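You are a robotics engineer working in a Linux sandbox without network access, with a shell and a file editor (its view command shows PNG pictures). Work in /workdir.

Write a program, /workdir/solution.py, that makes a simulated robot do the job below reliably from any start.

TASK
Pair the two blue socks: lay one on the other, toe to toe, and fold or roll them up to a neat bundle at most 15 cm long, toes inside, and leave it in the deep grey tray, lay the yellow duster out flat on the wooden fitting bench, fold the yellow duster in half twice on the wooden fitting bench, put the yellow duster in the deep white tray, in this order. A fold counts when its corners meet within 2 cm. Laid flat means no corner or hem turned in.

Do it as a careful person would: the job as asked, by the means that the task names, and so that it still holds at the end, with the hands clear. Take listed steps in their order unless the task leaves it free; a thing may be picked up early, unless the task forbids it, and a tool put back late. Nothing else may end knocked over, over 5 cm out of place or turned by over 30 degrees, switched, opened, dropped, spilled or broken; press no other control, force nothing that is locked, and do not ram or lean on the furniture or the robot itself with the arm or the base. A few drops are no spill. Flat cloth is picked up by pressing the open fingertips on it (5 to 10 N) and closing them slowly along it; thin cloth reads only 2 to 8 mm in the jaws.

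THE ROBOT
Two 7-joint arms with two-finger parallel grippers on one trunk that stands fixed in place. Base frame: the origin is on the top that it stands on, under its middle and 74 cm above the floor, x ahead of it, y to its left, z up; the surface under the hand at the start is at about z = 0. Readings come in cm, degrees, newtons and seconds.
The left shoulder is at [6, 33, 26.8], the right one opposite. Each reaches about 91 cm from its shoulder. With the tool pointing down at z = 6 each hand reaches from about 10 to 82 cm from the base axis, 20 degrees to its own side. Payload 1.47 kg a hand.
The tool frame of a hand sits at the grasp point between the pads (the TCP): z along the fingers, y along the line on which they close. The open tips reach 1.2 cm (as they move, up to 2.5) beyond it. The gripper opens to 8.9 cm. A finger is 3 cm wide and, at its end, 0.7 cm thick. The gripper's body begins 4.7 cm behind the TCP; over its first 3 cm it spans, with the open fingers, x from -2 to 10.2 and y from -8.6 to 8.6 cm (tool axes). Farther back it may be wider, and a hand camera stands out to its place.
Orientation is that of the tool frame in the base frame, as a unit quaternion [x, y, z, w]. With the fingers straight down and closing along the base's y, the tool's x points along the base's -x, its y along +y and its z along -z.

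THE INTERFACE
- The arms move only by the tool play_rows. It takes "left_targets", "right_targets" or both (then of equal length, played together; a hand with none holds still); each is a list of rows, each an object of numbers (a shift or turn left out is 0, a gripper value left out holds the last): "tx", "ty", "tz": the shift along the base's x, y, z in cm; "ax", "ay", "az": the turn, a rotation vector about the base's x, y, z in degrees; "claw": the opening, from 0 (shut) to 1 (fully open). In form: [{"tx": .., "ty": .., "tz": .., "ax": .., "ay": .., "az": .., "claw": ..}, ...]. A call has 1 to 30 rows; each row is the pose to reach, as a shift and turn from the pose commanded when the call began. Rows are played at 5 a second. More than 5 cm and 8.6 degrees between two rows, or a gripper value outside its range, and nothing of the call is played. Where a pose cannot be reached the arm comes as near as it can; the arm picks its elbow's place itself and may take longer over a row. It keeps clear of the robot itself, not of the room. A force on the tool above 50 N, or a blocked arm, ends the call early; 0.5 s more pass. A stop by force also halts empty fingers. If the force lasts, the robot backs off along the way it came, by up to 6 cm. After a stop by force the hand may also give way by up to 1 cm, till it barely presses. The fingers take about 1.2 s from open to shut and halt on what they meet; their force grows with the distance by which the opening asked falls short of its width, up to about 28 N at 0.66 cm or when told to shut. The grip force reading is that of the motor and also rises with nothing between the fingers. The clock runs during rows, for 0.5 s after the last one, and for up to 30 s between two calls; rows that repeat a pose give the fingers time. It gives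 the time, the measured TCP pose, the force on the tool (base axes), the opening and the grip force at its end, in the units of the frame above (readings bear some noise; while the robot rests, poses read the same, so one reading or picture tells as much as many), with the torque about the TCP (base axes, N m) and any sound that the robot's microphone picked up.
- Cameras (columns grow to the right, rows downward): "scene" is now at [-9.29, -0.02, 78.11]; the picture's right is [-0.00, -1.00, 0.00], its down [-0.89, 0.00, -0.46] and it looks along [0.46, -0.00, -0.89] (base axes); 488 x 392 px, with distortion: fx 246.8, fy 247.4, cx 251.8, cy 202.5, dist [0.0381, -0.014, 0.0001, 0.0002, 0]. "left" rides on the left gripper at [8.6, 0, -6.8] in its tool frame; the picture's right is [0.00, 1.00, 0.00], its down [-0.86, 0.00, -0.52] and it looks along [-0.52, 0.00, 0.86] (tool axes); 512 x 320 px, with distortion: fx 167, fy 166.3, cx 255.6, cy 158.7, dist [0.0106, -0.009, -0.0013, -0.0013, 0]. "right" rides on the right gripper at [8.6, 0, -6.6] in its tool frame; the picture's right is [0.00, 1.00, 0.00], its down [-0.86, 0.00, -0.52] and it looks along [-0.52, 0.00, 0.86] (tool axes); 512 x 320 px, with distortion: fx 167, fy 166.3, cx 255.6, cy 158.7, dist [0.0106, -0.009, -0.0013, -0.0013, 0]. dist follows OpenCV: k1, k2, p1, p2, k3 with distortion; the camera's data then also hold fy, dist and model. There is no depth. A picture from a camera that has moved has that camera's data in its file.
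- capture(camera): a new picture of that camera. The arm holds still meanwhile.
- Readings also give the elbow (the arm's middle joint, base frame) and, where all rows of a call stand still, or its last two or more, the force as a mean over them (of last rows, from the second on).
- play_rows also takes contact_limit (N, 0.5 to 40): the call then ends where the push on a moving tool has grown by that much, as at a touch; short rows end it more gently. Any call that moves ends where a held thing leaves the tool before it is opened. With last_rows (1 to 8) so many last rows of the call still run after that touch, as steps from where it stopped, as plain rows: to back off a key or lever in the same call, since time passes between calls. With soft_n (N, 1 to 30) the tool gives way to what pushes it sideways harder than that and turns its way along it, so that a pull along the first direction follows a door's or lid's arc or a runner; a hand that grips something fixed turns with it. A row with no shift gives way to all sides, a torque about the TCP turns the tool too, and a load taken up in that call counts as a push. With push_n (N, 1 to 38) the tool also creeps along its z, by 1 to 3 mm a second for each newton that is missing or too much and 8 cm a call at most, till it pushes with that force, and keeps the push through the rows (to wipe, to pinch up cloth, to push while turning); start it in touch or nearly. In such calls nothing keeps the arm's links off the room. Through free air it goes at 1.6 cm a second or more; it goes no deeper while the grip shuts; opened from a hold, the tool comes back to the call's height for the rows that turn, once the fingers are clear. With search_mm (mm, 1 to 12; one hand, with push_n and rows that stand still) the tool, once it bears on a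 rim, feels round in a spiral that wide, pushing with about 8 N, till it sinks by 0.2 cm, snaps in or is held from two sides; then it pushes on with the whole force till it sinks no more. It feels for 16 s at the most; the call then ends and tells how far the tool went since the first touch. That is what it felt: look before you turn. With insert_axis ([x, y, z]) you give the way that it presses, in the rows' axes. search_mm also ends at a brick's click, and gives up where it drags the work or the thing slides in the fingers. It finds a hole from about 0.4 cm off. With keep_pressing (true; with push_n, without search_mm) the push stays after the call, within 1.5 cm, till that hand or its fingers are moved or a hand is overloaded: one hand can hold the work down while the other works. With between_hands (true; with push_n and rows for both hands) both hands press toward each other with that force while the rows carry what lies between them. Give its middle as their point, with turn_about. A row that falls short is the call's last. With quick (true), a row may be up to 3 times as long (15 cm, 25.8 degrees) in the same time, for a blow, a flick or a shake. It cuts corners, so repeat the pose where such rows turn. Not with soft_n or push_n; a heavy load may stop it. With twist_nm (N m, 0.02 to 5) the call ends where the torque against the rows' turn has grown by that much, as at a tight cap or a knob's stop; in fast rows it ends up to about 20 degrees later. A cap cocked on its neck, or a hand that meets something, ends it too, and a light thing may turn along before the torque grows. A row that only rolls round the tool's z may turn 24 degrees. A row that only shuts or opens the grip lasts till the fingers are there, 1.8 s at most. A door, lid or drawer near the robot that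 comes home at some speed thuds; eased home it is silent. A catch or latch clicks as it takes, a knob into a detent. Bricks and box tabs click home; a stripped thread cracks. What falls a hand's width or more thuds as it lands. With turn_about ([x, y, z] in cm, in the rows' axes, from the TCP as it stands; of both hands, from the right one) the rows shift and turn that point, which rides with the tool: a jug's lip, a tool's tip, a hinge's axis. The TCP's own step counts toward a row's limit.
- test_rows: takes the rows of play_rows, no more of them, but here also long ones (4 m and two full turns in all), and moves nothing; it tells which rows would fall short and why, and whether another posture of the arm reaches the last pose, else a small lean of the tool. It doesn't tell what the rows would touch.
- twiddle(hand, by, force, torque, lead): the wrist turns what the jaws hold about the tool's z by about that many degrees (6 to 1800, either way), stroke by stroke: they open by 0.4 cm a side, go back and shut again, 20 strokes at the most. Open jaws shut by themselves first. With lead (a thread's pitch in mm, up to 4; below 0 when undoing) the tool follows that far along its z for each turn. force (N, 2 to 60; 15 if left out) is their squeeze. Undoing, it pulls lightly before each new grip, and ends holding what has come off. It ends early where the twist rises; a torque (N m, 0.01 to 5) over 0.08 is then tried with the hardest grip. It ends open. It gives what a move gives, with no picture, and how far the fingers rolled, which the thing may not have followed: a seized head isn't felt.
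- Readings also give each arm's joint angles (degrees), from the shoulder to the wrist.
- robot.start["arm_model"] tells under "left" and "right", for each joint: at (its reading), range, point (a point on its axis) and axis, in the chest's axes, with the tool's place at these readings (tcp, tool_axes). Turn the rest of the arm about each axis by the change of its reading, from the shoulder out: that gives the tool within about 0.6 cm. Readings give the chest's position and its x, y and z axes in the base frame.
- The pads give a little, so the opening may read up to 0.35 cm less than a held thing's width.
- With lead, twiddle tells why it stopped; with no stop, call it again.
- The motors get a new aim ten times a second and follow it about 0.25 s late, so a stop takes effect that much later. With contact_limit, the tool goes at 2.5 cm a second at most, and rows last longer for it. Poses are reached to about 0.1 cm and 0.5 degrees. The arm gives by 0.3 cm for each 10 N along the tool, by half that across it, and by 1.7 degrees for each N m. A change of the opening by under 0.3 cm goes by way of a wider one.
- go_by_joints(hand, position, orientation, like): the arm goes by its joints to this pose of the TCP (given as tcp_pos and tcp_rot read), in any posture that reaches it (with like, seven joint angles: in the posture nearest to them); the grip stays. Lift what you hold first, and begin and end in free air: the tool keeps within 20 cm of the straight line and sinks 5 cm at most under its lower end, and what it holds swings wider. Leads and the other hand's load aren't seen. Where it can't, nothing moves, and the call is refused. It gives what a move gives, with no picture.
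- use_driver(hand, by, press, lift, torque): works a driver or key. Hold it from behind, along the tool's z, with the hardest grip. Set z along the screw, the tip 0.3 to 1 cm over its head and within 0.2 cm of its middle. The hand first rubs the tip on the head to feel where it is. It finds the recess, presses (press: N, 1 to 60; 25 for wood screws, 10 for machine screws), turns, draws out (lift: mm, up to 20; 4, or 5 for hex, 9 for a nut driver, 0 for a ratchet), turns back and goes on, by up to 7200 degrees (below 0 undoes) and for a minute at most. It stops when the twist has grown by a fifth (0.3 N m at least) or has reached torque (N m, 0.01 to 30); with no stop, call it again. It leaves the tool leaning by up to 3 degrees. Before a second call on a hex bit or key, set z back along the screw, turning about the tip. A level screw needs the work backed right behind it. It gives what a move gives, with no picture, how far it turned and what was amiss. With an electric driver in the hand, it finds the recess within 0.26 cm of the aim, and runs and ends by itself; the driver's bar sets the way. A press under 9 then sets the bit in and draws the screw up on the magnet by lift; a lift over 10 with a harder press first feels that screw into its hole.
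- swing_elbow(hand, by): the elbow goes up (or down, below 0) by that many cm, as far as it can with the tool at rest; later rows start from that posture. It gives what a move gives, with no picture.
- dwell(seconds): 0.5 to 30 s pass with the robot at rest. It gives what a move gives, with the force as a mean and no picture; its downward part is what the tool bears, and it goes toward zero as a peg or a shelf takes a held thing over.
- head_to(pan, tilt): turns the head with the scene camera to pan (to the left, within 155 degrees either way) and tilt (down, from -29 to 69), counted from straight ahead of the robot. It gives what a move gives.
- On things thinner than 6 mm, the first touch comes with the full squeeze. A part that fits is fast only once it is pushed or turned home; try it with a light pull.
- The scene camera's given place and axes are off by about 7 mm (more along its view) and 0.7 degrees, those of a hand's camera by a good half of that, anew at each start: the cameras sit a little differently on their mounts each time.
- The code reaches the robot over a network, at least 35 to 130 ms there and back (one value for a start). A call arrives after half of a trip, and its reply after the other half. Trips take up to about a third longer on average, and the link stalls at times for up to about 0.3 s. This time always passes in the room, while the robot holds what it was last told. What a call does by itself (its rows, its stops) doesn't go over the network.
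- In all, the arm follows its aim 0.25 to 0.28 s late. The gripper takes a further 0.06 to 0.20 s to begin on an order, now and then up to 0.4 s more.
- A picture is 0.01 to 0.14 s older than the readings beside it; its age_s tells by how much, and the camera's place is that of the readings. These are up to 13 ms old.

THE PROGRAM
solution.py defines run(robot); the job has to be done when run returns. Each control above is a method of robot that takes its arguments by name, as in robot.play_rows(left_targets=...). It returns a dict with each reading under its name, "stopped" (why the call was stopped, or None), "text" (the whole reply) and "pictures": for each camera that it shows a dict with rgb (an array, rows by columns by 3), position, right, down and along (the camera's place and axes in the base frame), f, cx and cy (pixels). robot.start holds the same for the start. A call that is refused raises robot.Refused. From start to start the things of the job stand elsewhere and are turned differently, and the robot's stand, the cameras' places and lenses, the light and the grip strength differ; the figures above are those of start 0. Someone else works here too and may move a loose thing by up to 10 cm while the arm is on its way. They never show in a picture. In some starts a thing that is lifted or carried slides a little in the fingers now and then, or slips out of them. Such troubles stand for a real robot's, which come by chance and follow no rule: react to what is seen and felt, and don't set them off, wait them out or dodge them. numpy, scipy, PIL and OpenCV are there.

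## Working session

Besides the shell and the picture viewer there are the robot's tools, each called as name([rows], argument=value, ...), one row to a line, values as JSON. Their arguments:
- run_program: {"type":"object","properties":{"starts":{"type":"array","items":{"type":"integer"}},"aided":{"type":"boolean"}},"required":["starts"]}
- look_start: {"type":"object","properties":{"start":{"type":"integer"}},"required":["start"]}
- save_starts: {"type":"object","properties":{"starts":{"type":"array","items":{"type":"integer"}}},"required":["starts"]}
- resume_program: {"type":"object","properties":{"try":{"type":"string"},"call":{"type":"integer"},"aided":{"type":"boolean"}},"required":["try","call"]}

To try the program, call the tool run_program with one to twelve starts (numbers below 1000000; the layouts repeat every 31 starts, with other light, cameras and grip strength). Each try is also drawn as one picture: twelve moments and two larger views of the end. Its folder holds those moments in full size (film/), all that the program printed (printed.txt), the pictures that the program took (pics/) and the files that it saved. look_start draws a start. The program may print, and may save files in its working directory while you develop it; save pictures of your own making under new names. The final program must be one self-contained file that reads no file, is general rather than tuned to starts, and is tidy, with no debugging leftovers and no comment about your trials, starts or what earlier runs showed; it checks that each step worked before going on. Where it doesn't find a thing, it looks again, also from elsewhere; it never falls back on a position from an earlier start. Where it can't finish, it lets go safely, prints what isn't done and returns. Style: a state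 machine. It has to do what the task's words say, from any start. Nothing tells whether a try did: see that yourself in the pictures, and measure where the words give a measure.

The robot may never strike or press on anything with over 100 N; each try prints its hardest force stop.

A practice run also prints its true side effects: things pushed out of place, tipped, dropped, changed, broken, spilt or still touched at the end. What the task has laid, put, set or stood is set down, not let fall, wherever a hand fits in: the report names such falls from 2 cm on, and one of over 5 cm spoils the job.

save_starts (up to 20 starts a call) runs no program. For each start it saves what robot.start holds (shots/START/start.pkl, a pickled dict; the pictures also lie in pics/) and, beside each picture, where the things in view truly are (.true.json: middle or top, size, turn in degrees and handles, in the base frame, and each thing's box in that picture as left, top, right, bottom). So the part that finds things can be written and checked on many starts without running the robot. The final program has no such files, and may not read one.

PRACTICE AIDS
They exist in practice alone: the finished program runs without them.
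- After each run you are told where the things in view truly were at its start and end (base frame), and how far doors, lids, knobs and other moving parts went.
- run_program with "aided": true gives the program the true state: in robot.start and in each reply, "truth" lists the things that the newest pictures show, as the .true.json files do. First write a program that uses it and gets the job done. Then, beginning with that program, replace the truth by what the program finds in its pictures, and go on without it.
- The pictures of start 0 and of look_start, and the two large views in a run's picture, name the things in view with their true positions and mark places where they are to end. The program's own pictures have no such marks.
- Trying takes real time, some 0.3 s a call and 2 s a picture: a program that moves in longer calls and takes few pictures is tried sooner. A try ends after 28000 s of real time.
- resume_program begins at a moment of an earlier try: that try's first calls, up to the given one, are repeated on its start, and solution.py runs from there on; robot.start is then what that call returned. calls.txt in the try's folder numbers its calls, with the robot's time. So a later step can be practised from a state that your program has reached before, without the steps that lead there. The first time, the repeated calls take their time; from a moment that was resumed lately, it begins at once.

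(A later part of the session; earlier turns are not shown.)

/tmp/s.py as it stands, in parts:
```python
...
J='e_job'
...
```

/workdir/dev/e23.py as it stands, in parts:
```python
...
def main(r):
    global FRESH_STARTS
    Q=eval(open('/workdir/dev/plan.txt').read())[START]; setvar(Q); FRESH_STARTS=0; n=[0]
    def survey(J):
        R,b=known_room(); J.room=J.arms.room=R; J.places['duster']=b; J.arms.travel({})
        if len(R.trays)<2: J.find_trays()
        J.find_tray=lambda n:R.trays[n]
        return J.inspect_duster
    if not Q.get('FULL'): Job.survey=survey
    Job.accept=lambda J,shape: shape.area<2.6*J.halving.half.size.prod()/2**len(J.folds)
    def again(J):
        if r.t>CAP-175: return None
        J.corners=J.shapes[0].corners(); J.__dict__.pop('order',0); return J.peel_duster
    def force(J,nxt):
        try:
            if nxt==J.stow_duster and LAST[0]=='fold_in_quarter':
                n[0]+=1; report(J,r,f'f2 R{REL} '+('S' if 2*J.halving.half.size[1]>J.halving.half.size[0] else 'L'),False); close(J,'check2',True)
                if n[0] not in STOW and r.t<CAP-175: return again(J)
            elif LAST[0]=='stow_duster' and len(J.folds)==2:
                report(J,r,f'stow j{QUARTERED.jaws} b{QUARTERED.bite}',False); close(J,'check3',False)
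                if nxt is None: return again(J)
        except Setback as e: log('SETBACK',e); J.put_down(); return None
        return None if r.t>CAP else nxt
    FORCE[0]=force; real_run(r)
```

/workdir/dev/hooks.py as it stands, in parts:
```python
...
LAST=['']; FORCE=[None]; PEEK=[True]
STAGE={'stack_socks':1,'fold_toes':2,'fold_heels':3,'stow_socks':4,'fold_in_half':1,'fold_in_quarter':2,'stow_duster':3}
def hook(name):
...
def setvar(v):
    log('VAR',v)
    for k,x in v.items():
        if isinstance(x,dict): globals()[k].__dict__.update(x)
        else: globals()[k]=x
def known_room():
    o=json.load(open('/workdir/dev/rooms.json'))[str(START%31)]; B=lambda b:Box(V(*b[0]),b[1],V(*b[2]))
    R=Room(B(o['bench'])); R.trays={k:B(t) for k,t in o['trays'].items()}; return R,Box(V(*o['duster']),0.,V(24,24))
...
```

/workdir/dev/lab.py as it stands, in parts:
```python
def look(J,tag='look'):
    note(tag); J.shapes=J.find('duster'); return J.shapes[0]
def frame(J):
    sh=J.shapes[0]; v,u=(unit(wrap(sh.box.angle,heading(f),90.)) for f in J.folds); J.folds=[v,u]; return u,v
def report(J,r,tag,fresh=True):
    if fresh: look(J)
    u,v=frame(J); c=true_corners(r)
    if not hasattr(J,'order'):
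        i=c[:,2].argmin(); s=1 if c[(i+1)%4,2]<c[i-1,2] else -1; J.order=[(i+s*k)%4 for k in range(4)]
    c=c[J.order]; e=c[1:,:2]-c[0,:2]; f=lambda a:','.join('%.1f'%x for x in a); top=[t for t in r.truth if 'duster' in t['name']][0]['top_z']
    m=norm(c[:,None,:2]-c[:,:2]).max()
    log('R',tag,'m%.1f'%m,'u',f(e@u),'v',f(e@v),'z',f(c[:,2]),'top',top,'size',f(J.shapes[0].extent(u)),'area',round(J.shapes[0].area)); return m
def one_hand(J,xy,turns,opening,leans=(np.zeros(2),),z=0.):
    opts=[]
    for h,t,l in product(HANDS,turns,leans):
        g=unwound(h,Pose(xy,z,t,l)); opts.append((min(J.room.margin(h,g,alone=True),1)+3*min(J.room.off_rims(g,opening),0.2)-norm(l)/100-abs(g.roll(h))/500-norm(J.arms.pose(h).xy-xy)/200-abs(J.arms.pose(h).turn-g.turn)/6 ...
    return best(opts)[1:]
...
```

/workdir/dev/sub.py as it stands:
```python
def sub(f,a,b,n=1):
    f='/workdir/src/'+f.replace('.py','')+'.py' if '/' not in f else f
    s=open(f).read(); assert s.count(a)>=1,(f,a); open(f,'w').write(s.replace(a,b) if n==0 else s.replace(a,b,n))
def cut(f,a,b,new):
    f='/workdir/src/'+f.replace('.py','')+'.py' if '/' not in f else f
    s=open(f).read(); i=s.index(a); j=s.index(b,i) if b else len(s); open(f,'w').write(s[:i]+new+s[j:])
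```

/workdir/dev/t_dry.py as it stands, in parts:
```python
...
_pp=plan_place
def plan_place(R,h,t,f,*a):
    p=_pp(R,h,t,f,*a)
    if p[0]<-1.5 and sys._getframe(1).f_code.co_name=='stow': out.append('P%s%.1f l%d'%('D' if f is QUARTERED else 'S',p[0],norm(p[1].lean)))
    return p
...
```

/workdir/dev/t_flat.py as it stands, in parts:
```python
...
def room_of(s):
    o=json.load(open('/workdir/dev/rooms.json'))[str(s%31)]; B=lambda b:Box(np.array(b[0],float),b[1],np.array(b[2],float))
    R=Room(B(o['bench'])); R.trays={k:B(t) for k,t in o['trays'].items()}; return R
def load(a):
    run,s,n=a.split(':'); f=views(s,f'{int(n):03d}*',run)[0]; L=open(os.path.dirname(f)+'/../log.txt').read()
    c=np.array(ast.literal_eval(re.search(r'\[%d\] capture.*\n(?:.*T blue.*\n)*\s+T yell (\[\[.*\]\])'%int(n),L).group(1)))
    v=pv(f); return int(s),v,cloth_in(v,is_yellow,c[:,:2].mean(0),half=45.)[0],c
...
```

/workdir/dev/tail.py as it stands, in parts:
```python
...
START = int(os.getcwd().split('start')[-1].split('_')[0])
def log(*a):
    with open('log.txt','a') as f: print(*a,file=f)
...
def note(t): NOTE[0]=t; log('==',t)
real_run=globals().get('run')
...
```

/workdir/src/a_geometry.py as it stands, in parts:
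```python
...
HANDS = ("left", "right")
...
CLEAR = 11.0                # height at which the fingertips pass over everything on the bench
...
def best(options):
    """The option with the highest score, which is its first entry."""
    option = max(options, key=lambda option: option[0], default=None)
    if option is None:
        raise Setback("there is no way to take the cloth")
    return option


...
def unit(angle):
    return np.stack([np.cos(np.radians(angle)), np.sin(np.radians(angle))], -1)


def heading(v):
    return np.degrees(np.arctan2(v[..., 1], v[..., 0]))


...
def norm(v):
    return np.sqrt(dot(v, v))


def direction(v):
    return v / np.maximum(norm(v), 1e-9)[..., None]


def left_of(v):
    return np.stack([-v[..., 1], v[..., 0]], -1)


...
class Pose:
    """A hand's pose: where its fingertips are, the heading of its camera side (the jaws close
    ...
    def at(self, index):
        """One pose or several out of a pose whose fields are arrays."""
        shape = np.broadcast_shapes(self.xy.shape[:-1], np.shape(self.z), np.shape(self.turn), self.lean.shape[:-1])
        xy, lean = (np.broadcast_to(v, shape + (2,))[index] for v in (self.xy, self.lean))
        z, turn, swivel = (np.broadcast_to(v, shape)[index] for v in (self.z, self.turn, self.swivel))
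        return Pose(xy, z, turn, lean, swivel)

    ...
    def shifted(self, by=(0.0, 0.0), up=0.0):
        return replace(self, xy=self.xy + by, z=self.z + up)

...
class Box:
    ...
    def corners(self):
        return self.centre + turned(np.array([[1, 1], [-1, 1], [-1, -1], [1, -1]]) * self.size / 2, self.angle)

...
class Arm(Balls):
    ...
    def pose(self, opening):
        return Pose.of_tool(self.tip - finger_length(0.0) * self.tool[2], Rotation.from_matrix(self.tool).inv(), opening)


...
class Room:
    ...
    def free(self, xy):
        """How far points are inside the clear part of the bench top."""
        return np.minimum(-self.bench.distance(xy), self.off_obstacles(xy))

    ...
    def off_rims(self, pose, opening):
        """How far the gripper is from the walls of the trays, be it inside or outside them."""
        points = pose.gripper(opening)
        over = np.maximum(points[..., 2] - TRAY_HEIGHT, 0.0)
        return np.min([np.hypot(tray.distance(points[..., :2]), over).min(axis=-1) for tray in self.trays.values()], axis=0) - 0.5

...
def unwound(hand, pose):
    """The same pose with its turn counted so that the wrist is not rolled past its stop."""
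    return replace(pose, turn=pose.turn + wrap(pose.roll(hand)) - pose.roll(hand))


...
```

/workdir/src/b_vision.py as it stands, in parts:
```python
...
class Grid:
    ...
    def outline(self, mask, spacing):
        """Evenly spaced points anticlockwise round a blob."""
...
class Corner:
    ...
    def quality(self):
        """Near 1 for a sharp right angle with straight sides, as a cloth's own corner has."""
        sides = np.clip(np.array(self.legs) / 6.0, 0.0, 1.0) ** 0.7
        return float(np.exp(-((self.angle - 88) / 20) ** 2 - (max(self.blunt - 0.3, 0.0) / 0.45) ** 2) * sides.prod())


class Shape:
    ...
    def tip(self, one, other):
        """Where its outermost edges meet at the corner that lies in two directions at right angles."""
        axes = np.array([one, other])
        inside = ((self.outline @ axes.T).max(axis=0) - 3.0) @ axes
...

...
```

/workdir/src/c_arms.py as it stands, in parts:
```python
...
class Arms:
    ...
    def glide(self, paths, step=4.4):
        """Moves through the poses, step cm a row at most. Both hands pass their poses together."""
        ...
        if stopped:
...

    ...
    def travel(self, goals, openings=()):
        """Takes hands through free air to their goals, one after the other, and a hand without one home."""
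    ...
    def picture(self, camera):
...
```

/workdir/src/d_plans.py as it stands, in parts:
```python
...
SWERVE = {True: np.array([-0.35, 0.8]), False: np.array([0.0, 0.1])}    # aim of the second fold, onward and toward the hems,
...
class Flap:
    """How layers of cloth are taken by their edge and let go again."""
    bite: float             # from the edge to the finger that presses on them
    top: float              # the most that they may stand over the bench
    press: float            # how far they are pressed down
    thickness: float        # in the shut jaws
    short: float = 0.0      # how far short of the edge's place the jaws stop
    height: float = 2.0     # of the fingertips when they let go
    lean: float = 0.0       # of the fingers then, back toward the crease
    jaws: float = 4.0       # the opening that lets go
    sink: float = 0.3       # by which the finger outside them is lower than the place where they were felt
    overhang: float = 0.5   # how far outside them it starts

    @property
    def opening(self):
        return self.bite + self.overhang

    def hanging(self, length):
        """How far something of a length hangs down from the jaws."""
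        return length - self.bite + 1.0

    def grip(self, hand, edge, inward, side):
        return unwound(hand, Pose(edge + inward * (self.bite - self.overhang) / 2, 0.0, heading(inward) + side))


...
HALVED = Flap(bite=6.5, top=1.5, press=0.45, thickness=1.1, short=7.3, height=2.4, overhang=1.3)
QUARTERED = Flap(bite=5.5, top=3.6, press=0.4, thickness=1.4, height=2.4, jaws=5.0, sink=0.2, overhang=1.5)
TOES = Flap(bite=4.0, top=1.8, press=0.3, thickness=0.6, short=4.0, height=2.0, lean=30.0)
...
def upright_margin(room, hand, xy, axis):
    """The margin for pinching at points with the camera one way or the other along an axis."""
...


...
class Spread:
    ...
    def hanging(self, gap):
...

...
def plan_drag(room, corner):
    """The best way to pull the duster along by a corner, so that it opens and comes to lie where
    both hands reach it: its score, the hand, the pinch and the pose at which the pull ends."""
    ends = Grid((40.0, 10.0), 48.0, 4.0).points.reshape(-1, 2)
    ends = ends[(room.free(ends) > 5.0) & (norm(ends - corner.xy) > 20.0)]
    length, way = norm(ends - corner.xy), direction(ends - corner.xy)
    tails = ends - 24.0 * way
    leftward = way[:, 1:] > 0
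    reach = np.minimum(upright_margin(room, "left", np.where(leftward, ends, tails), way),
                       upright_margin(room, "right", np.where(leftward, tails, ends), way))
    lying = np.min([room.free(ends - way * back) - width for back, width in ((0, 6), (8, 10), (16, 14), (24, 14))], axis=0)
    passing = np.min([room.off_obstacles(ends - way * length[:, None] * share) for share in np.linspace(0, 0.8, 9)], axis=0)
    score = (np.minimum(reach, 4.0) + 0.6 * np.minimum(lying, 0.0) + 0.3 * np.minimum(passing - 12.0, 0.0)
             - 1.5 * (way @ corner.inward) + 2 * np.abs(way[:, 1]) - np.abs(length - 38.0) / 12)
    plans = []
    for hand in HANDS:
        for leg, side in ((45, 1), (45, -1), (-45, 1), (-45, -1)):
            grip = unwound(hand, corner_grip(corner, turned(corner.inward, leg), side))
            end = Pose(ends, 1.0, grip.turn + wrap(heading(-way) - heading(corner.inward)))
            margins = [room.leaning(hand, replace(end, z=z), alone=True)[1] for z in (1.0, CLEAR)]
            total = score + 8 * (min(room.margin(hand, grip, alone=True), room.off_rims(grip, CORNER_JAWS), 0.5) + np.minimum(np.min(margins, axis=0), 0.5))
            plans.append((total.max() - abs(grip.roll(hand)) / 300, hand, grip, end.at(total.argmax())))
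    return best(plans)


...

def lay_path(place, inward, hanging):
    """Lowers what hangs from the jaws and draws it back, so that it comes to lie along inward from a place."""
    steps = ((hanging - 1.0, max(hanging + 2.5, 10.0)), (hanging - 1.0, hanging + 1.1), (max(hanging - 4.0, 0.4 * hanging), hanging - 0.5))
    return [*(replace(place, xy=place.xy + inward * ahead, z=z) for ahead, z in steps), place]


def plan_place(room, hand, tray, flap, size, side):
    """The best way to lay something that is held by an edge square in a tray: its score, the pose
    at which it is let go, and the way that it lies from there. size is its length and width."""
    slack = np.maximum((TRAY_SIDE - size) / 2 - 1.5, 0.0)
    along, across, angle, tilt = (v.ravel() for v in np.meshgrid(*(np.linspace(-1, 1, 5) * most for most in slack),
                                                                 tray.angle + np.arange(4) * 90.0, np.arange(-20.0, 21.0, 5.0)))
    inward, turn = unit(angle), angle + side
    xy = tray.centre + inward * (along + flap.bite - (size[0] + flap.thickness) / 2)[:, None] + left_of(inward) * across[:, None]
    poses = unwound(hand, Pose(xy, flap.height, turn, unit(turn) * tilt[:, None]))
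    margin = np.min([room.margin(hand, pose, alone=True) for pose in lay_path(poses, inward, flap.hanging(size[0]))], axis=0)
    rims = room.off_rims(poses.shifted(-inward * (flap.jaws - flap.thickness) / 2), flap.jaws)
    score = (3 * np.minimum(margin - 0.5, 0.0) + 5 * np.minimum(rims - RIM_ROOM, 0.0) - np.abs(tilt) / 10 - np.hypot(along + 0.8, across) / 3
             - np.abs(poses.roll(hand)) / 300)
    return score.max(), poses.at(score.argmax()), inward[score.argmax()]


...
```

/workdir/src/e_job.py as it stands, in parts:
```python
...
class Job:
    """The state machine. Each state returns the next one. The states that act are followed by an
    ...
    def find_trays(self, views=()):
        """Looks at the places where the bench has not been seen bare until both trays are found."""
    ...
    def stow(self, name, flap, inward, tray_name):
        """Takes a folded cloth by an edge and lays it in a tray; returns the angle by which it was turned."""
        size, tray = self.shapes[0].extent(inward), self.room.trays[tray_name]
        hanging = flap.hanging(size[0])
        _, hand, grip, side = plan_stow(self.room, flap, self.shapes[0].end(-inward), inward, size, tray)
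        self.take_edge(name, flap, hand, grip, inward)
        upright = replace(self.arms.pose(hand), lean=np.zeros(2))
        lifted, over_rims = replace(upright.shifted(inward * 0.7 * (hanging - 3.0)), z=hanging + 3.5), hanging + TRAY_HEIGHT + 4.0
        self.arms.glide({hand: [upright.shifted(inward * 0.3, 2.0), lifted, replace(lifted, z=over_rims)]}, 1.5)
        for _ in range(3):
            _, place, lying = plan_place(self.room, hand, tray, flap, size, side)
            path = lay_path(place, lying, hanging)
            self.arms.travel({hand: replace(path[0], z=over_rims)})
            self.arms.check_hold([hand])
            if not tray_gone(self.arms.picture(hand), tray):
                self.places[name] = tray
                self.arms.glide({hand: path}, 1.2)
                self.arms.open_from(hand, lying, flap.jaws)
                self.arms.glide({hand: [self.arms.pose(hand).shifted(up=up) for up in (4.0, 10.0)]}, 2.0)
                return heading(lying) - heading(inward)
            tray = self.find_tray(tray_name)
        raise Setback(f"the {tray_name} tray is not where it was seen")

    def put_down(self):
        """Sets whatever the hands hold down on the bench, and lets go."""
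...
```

```bash
cd /workdir; cat > /tmp/ed.py <<'E'
exec(open('/workdir/dev/sub.py').read())
cut('d_plans','    tails = ends - 24.0 * way\n','    lying = np.min([room.free(ends - way * back)','''    leftward = way[:, 1:] > 0
    tails = (ends - 24.0 * way + aside * left_of(way) for aside in (-9.0, 0.0, 9.0))
    reach = np.mean([np.min([upright_margin(room, "left", np.where(leftward, ends, tail), way),
                             upright_margin(room, "right", np.where(leftward, tail, ends), way), np.full(len(ends), 3.0)], axis=0)
                     for tail in tails], axis=0)
''')
sub('d_plans','score = (np.minimum(reach, 4.0) + 0.6','score = (1.5 * reach + 0.6')
cut('d_plans','def lay_path(','def plan_place(','''def lay_path(place, inward, hanging, limp):
    """Lowers what hangs from the jaws and draws it back, so that it comes to lie along inward from a place in a tray.
    Limp layers would buckle if their ends met the floor, so they are trailed in over the tray's rim."""
    if limp:
        steps = ((hanging + 5.5, hanging + 1.8), (hanging + 0.3, hanging - 0.5), (hanging - 3.7, 8.0), (3.2, 6.0))
    else:
        steps = ((hanging - 1.0, max(hanging + 2.5, 10.0)), (hanging - 1.0, hanging + 1.1), (max(hanging - 4.0, 0.4 * hanging), hanging - 0.5))
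    return [*(replace(place, xy=place.xy + inward * ahead, z=z) for ahead, z in steps), place]


''')
sub('d_plans','''    margin = np.min([room.margin(hand, pose, alone=True) for pose in lay_path(poses, inward, flap.hanging(size[0]))], axis=0)
''','''    *way_in, _ = lay_path(poses, inward, flap.hanging(size[0]), flap.limp)
    margin = np.min([room.margin(hand, pose, alone=True) for pose in (*way_in, poses, replace(poses, z=CLEAR))], axis=0)
''')
sub('d_plans','''    overhang: float = 0.5   # how far outside them it starts
''','''    overhang: float = 0.5   # how far outside them it starts
    limp: bool = False      # whether their ends hang loose when they are lifted
''')
sub('d_plans','sink=0.2, overhang=1.5)','sink=0.2, overhang=1.5, limp=True)')
sub('e_job','path = lay_path(place, lying, hanging)','path = lay_path(place, lying, hanging, flap.limp)')
E
python /tmp/ed.py; cat dev/t_dry.py; cat > /tmp/t.py <<'E'
__name__='x'
exec(open('/workdir/dev/t_flat.py').read())
import time
# predicted spread after the first drag, all layouts, with saved shapes moved to the planned end
import copy
rooms=json.load(open('/workdir/dev/rooms.json'))
for a in ['037:498:6','037:509:5','037:500:5','037:496:4','037:506:6','037:499:6']:
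    s,v,sh,c=load(a); R=room_of(s); C=sh.corners()
    plans=[(plan_drag(R,k),k) for k in C]
    _,hand,grip,end=best((score+8*k.quality()-8*(k.quality()<0.02),*plan) for (score,*plan),k in plans)
    print(a,hand,grip.xy,end.xy,c[2,:2])
E
python /tmp/t.py
```

```text
exec(open('/workdir/dev/fake.py').read())
import time,traceback
shift_since=lambda *a:np.zeros(2); tray_gone=lambda *a:False
def poly(P):
    g=Grid(P.mean(0),30.,0.1); m=np.zeros(g.points.shape[:2],np.uint8); cv2.fillPoly(m,[((P-g.origin)/0.1).round().astype(np.int32)[:,::-1]],1); return Shape(g,m>0,np.ones_like(m,bool))
def things(l,name):
    out={}
    for k in [l]+[x for x in map(int,os.listdir('/workdir/shots')) if x%31==l and x!=l]:
        for c in('scene','left','right'):
            for t in json.load(open(f'/workdir/shots/{k}/pics/000_{c}.true.json'))['things']:
                if name in t['name']: out[tuple(np.round(np.array(t['centre'][:2])/2))]=np.array(t['own_corners'])[:,:2]
    return list(out.values())
def fit(A,B):
    a,b=A.mean(0),B.mean(0); U,_,V=np.linalg.svd((A-a).T@(B-b)); return lambda P:(P-a)@(U@V)+b
v=pv(views(0,'*inspect_socks0*','028')[0]); S0=cloth_in(v,is_blue,v.position[:2],half=45.); T0=things(0,'sock')[0]; S0=min(S0,key=lambda s:norm(s.centre-T0.mean(0)))
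if os.environ.get('SW'): Room.best_swivel=lambda s,h:float(os.environ['SW'])*(h=='right')
_clear=Arms.clear
def clear(A,hand,Q,alone):
    ok=_clear(A,hand,Q,alone); who=sys._getframe(1).f_code.co_name
    if not ok.all() and os.environ.get('V') and (who!='safe_rows' or not ok[0]):
        a=Arm.at_joints(hand,Q); g=A.room.off_walls(a); d=g-np.minimum(A.room.off_walls(A.arm(hand))-.2,-.6); i,b=np.unravel_index(d.argmin(),d.shape); gap=a.gap(A.arm(OTHER[hand]))
        P=Arm.at_joints(hand,Q[i]).pose(0.)
        print('   ',who,[sys._getframe(k).f_code.co_name for k in range(2,6)][-3:],hand,f'rows{len(Q)} first{ok.argmin()} worst{i} ball{b} {g[i,b]:.1f} nominal{A.room.off_walls(A.room.arm(hand,P))[b]:.1f} other{gap.min():.1f} sw{A.arm(hand).swivel():.0f}>{a.swivel()[i]:.0f}',A.joints(hand)[:4].round(),Q[i,:4].round(),P.xy.round(),round(P.z),P.lean.round(),"O",A.pose(OTHER[hand]).xy.round(),A.joints(OTHER[hand]).round(),A.room.arm(hand,P).gap(A.room.idle[OTHER[hand]]).round(1),round(A.pose(hand).roll(hand)))
    return ok
Arms.clear=clear
_se=Arms.set_elbow
def se(A,h,w): n=A.robot.swings; _se(A,h,w); A.robot.elbows=getattr(A.robot,'elbows',0)+A.robot.swings-n
Arms.set_elbow=se
_feel=Arms.feel
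def feel(A,goals,step,force):
    if len(goals)==2 and step==0.2:
        g0=norm(A.pose('left').xy-A.pose('right').xy); g1=norm(goals['left'].xy-goals['right'].xy); goals={h:A.pose(h).toward(g,max((27.6-g0)/(g1-g0),0.01)) for h,g in goals.items()}
    return _feel(A,goals,step,force)
Arms.feel=feel
_pf=plan_flap
def plan_flap(*a):
    p=_pf(*a)
    if p[0]<float(os.environ.get('F',-3)) and os.environ.get('V'):
        R,f=a[:2]; h,g,goal=p[1:]; rows=Pose.stacked(R.rows({h:g},{h:fold_path(g,goal,f.height,f.lean)},4.)[h]); arm=R.arm(h,rows)
        print('    flap',round(p[0],1),h,g.xy.round(),goal.round(),'rims %.1f lim %.1f wall %.1f robot %.1f idle %.1f'%(R.off_rims(replace(g,lean=a[3]*8),f.opening),arm.limits.min(),R.off_walls(arm).min(),R.off_robot(arm).min(),arm.gap(R.idle[OTHER[h]]).min()),R.home['right'].xy.round(),R.home['right'].swivel)
    return p
_ph=plan_halving
def plan_halving(*a):
    p=_ph(*a); out.append('H%.1f'%p[0]); return p
_pp=plan_place
def plan_place(R,h,t,f,*a):
    p=_pp(R,h,t,f,*a)
    if p[0]<-1.5 and sys._getframe(1).f_code.co_name=='stow': out.append('P%s%.1f l%d'%('D' if f is QUARTERED else 'S',p[0],norm(p[1].lean)))
    return p
_ps=plan_stow
def plan_stow(R,f,e,i,*a):
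    p=_ps(R,f,e,i,*a)
    if p[0]<-3: out.append('W%s%.1f rim%.1f'%('D' if f is QUARTERED else 'S',p[0],R.off_rims(replace(p[2],lean=i*12.),f.opening)))
    return p
for l in list(map(int,sys.argv[1:])) or range(31):
    r=Fake(l,False); J=Job(r); R=J.room=J.arms.room=r.room=layout(l); A=J.arms; A.travel({}); A.picture=lambda c:None; out=[]; cpu=time.time()
    def find_tray(n): A.look(replace(R.trays[n],size=R.trays[n].size+4)); return R.trays[n]
    J.find_tray=find_tray
    def step(name,sh,only=None):
        def find(n): b=Box.around(np.vstack([s.outline for s in sh])); A.look(replace(b,size=b.size+5)); return sh
        J.find=find; r.worst={}; nm='look'
        try:
            nxt=getattr(J,'inspect_'+name)(); nm=nxt and nxt.__name__
            if nxt and not nm.startswith('insp'): nxt()
            bad={k:x for k,x in r.worst.items() if x<{'wall':-.3,'clear':-1,'range':2}[k]}
            if bad: out.append(f'{nm} {bad}'.replace("'",''))
            return nm
        except Setback as e: out.append(f'{nm} !{e}'); J.put_down(); return nm
    for k in('white','grey'): R.trays.setdefault(k,Box(R.bench.centre+unit(R.bench.angle)*-52,0.,np.full(2,20.)))
    socks=[poly(fit(T0,T)(S0.outline)) for T in things(l,'sock')[:2]]
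    if len(socks)==2:
        if step('socks',socks)=='draw_sock':
            try: J.stack_socks()
            except Setback as e: out.append(f'stack !{e}'); J.put_down()
        if J.stack:
            low=J.stack.lower; J.leg=low.leg; step('socks',[low.shape])
            for L in(22.,12.): step('socks',[poly(Box(low.cuff-low.leg*L/2,heading(low.leg),np.array([L,10.])).corners())])
            step('socks',[poly(Box(R.trays['grey'].centre,R.trays['grey'].angle,np.array([12,10.])).corners())])
    else: out.append('NOSOCKS')
    fs=sorted(f for f in glob.glob('/workdir/runs/0[23]*/views/*inspect_duster0*') if int(f.split('start')[1].split('/')[0])%31==l); seq=[]
    for f in fs[::max(len(fs)//5,1)][:5]:
        v=pv(f); sh=J.patches(v,'duster',v.position[:2])
        if sh and sh[0].whole: J.folds=[]; J.areas=[]; seq.append(step('duster',sh))
    if not fs:
        v=pv(views(0,'*inspect_duster0*','028')[0]); sh=cloth_in(v,is_yellow,v.position[:2],half=45.)[0]; step('duster',[poly(sh.outline-sh.centre+R.duster['centre'][:2])])
    J.sites=J.sites or Sites(R); i=J.sites.score.argmax(); sp=J.spread or Spread(0,0,J.sites.centre[i],J.sites.ahead[i],J.sites.across[i]); J.folds=[]
    for c,a in((sp.centre,sp.ahead),(J.sites.centre[i],J.sites.ahead[i])):
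        step('duster',[poly(Box(c,heading(a),np.array([28.2,29.8])).corners())])
        if not J.folds: out.append('NOFOLD'); continue
        step('duster',[poly(replace(J.places['duster'],size=np.array(J.halving.half.size+[.7,.5])).corners())])
        if len(J.folds)<2: continue
        step('duster',[poly(Box(J.places['duster'].centre,heading(J.folds[0]),np.array(J.halving.half.size[::-1]/[1,2]+[.5,1.4])).corners())])
    print(l,int(R.swivel['right']),f'cpu{time.time()-cpu:.0f} sw{r.swings} el{getattr(r,"elbows",0)}',' | '.join(out),flush=True)
037:498:6 left [45.09 48.72] [36. 10.] [40.4 51.5]
037:509:5 left [45.16 48.62] [36. 10.] [40.4 51.5]
037:500:5 left [49.56 23.87] [ 44. -14.] [45.4 26.5]
037:496:4 left [50.4  23.65] [ 60. -14.] [45.4 26.5]
037:506:6 right [52.36  9.27] [ 32. -22.] [50.8 14.9]
037:499:6 right [45.56  2.48] [ 32. -26.] [43.8  7.8]
```

```bash
cd /workdir; sed -i 's/for aside in (-9.0, 0.0, 9.0))/for aside in (-14.0, 0.0, 14.0))/' src/d_plans.py; python /tmp/t.py
cat > dev/e24.py <<'E'
JOG=[]; CAP=330; PEEK[0]=False; LAY=0
_sc=Job.sight_corner; LASTSC=[]
def sight_corner(J,hand,turn,corner):
    s=_sc(J,hand,turn,corner); LASTSC.append((hand,J.arms.pose(hand),corner+s)); log('SIGHT',(corner+s).round(2).tolist(),s.round(1).tolist()); return s
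Job.sight_corner=sight_corner
_lay=lay_path
def lay_path(place,inward,hanging,limp):
    if not limp or not LAY: return _lay(place,inward,hanging,limp)
    steps={1:((hanging+9,hanging+1.8),(hanging+3.3,hanging-2),(hanging-2,6.5),(2.5,5.0)),
           2:((hanging+5.5,hanging+1.8),(hanging+0.3,hanging+0.5),(hanging-4.5,hanging-0.5),(1.5,7.0))}[LAY]
    return [*(replace(place,xy=place.xy+inward*a,z=z) for a,z in steps),place]
def close(J,tag):
    note(tag); A=J.arms
    u,v=frame(J); c=J.shapes[0].tip(u,v); turns=np.arange(-180,180,15.); opts=[]
    for h in HANDS:
        P=unwound(h,Pose(c-unit(turns)*8.6,CLEAR,turns)); s=np.minimum(J.room.margin(h,P,alone=True),.5)-np.abs(turns-A.pose(h).turn)/300-norm(A.pose(h).xy-c)/100; opts.append((s.max(),h,P.at(s.argmax())))
    _,h,p=best(opts)
    A.travel({h:p}); A.picture(h)
def jog(J,r,kind,axis,step,T):
    """kind: side (both fingers' sides), back (shut jaws), vee"""
    A=J.arms; note('jog'); u,v=frame(J); sh=J.shapes[0]; tip=sh.tip(u,v); d,e=(u,v) if axis=='u' else (v,u)
    out=max((sh.outline@d).max(),tip@d)
    if kind=='side': jaws=8.8; at=tip-e*7.0; at=at+d*(out-at@d+1.5+1.2); turns=[heading(d),heading(-d)]; way=-d*(at@d-1.5-T@d+1.0)
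    elif kind=='back': jaws=0.1; at=tip-e*4.5; at=at+d*(out-at@d+0.8+2.0); turns=[heading(e),heading(-e)]; way=-d*(at@d-0.8-T@d+1.0)
    else:
        d=direction(u+v); jaws=8.8; far=u*(sh.outline@u).max()+v*(sh.outline@v).max(); at=far-d*(4.4-1.5-1.5); turns=[heading(d),heading(-d)]; way=T-d*(4.4-1.5+1.2)-at
    h,g=one_hand(J,at,turns,jaws); rim=J.room.off_rims(g,jaws); log('JOG',kind,axis,step,h,'way',round(float(norm(way)),1),'rim',round(float(rim),1))
    if rim<0.2: return
    A.travel({h:g},{h:jaws}); A.picture(h); A.glide({h:[replace(g,z=3.),replace(g,z=0.12)]},2.5)
    end=replace(g.shifted(way),z=0.12); A.glide({h:[end]},step); log('F',A.force(h)); A.picture(h)
    back=end.shifted(-direction(way)*1.5); A.glide({h:[back,back.shifted(-direction(way),3),back.shifted(-direction(way),CLEAR)]},2.5); A.picture(h)
    report(J,r,f'jog {kind} {axis} {step}',False)
def main(r):
    Q=eval(open('/workdir/dev/plan.txt').read())[START]; setvar(Q)
    def survey(J):
        R,b=known_room(); J.room=J.arms.room=R; J.places['duster']=b; J.arms.travel({})
        if len(R.trays)<2: J.find_trays()
        J.find_tray=lambda n:R.trays[n]
        return J.inspect_duster
    if not Q.get('FULL'): Job.survey=survey
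    Job.accept=lambda J,shape: shape.area<2.6*J.halving.half.size.prod()/2**len(J.folds)
    def force(J,nxt):
        try:
            if nxt==J.stow_duster and LAST[0]=='fold_in_quarter':
                report(J,r,'f2 '+('S' if 2*J.halving.half.size[1]>J.halving.half.size[0] else 'L'),False); T=LASTSC[-2][2]
                for a in JOG: jog(J,r,*a,T)
                if JOG: look(J)
            elif LAST[0]=='stow_duster' and len(J.folds)==2:
                report(J,r,f'stow lay{LAY}',False); close(J,'check3'); return None
        except Setback as e: log('SETBACK',e); J.put_down(); return None
        return None if r.t>CAP else nxt
    FORCE[0]=force; real_run(r)
E
python - <<'E'
P={}
# layouts: 0,4,7,8,9,15,19,20,26,11,2,13
starts=[527,531,534,535,536,542,546,547,553,538,529,540]
V=[[('side','u',.6),('side','v',.6)],[('side','u',4.),('side','v',4.)],[('back','u',.6),('back','v',.6)],[('vee','u',.6)],
   [('side','v',.6),('side','u',.6)],[('side','u',4.),('side','v',4.)],[('back','u',4.),('back','v',4.)],[('vee','u',4.)],
   [('side','u',.6),('side','v',.6)],[('vee','u',1.5)],[('back','u',1.5),('back','v',1.5)],[('side','u',1.5),('side','v',1.5)]]
for i,(s,j) in enumerate(zip(starts,V)):
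    P[s]=dict(JOG=j,LAY=i%3,HALVED=dict(short=4.8),SWERVE='X')
t=repr(P).replace("'SWERVE': 'X'","'SWERVE': {True:V(0.3,1.4),False:V(0,1.3)}")
open('/workdir/dev/plan.txt','w').write(t); print([s%31 for s in starts])
E
sed -i 's/if isinstance(x,dict): globals/if isinstance(x,dict) and not isinstance(globals().get(k),dict): globals/' dev/hooks.py
dev/build.sh dev/tail.py dev/hooks.py dev/lab.py dev/e24.py; N=14 python dev/t_exp.py "
J,r=mock(0); J.fold_in_quarter(); J.shapes=J.find('duster'); T=LASTSC[-2][2]
for a in [('side','u',.6),('back','v',4.),('vee','u',1.)]: jog(J,r,*a,T)
LAY=1; J.stow_duster()
"; grep -E "JOG|^R " /tmp/x_start465/log.txt; time python dev/t_dry.py 11 2 10 28 5
```

```text
037:498:6 left [45.09 48.72] [36. 18.] [40.4 51.5]
037:509:5 left [45.16 48.62] [36. 18.] [40.4 51.5]
037:500:5 left [49.56 23.87] [ 44. -14.] [45.4 26.5]
037:496:4 left [50.4  23.65] [ 48. -22.] [45.4 26.5]
037:506:6 right [52.36  9.27] [ 20. -10.] [50.8 14.9]
037:499:6 right [45.56  2.48] [ 36. -22.] [43.8  7.8]
[0, 4, 7, 8, 9, 15, 19, 20, 26, 11, 2, 13]
2274 solution.py
SIGHT [56.02, -12.33] [0.0, 0.0]
HELD 0.8
CPU 0.2
JOG side u 0.6 right way 2.0 rim 43.4
F [ 0.8  0.1 -0.4]
R jog side u 0.6 m28.0 u 28.0,28.0,0.0 v 0.0,0.0,0.0 z 0.3,0.3,0.9,0.9 top 1 size 15.4,15.4 area 238
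JOG back v 4.0 right way 3.6 rim 42.8
F [ 0.8  0.1 -0.4]
R jog back v 4.0 m28.0 u 28.0,28.0,0.0 v 0.0,0.0,0.0 z 0.3,0.3,0.9,0.9 top 1 size 15.4,15.4 area 238
JOG vee u 1.0 right way 3.0 rim 44.7
F [ 0.8  0.1 -0.4]
R jog vee u 1.0 m28.0 u 28.0,28.0,0.0 v 0.0,0.0,0.0 z 0.3,0.3,0.9,0.9 top 1 size 15.4,15.4 area 238
HELD 0.8
CPU 0.4
JOG side u 0.6 right way 2.0 rim 43.4
R jog side u 0.6 m28.0 u 28.0,28.0,0.0 v 0.0,0.0,0.0 z 0.3,0.3,0.9,0.9 top 1 size 15.4,15.4 area 238
JOG back v 4.0 right way 3.6 rim 42.8
R jog back v 4.0 m28.0 u 28.0,28.0,0.0 v 0.0,0.0,0.0 z 0.3,0.3,0.9,0.9 top 1 size 15.4,15.4 area 238
JOG vee u 1.0 right way 3.0 rim 44.7
R jog vee u 1.0 m28.0 u 28.0,28.0,0.0 v 0.0,0.0,0.0 z 0.3,0.3,0.9,0.9 top 1 size 15.4,15.4 area 238
11 0 cpu11 sw79 el2 PS-1.6 l10 | H-0.0 | H-0.0 | H-0.0 | H-0.0 | fold_in_half {clear: -1.2}
2 0 cpu14 sw74 el3 H-0.0 | H-0.0
10 25 cpu13 sw71 el9 drag_duster {range: 0.4} | drag_duster {range: 0.3} | spread_duster {clear: -1.2, range: 0.4} | drag_duster {clear: -1.1, range: 0.5} | drag_duster !an arm would touch something | H-0.0 | H-0.0
28 25 cpu14 sw93 el19 drag_duster {range: 0.4} | spread_duster {clear: -1.7, range: 0.1} | spread_duster {clear: -2.0, range: 1.3} | spread_duster !the right hand fell short | H-0.5 | fold_in_half {clear: -4.1} | H-0.0 | fold_in_half !the right hand fell short | fold_in_quarter {clear: -1.6} | WD-8.5 rim28.3 | H-0.1 | fold_in_half {clear: -1.5}
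5 25 cpu10 sw68 el2 H-2.3 | H-2.3
real	1m3.828s
user	1m1.746s
sys	0m1.578s
```

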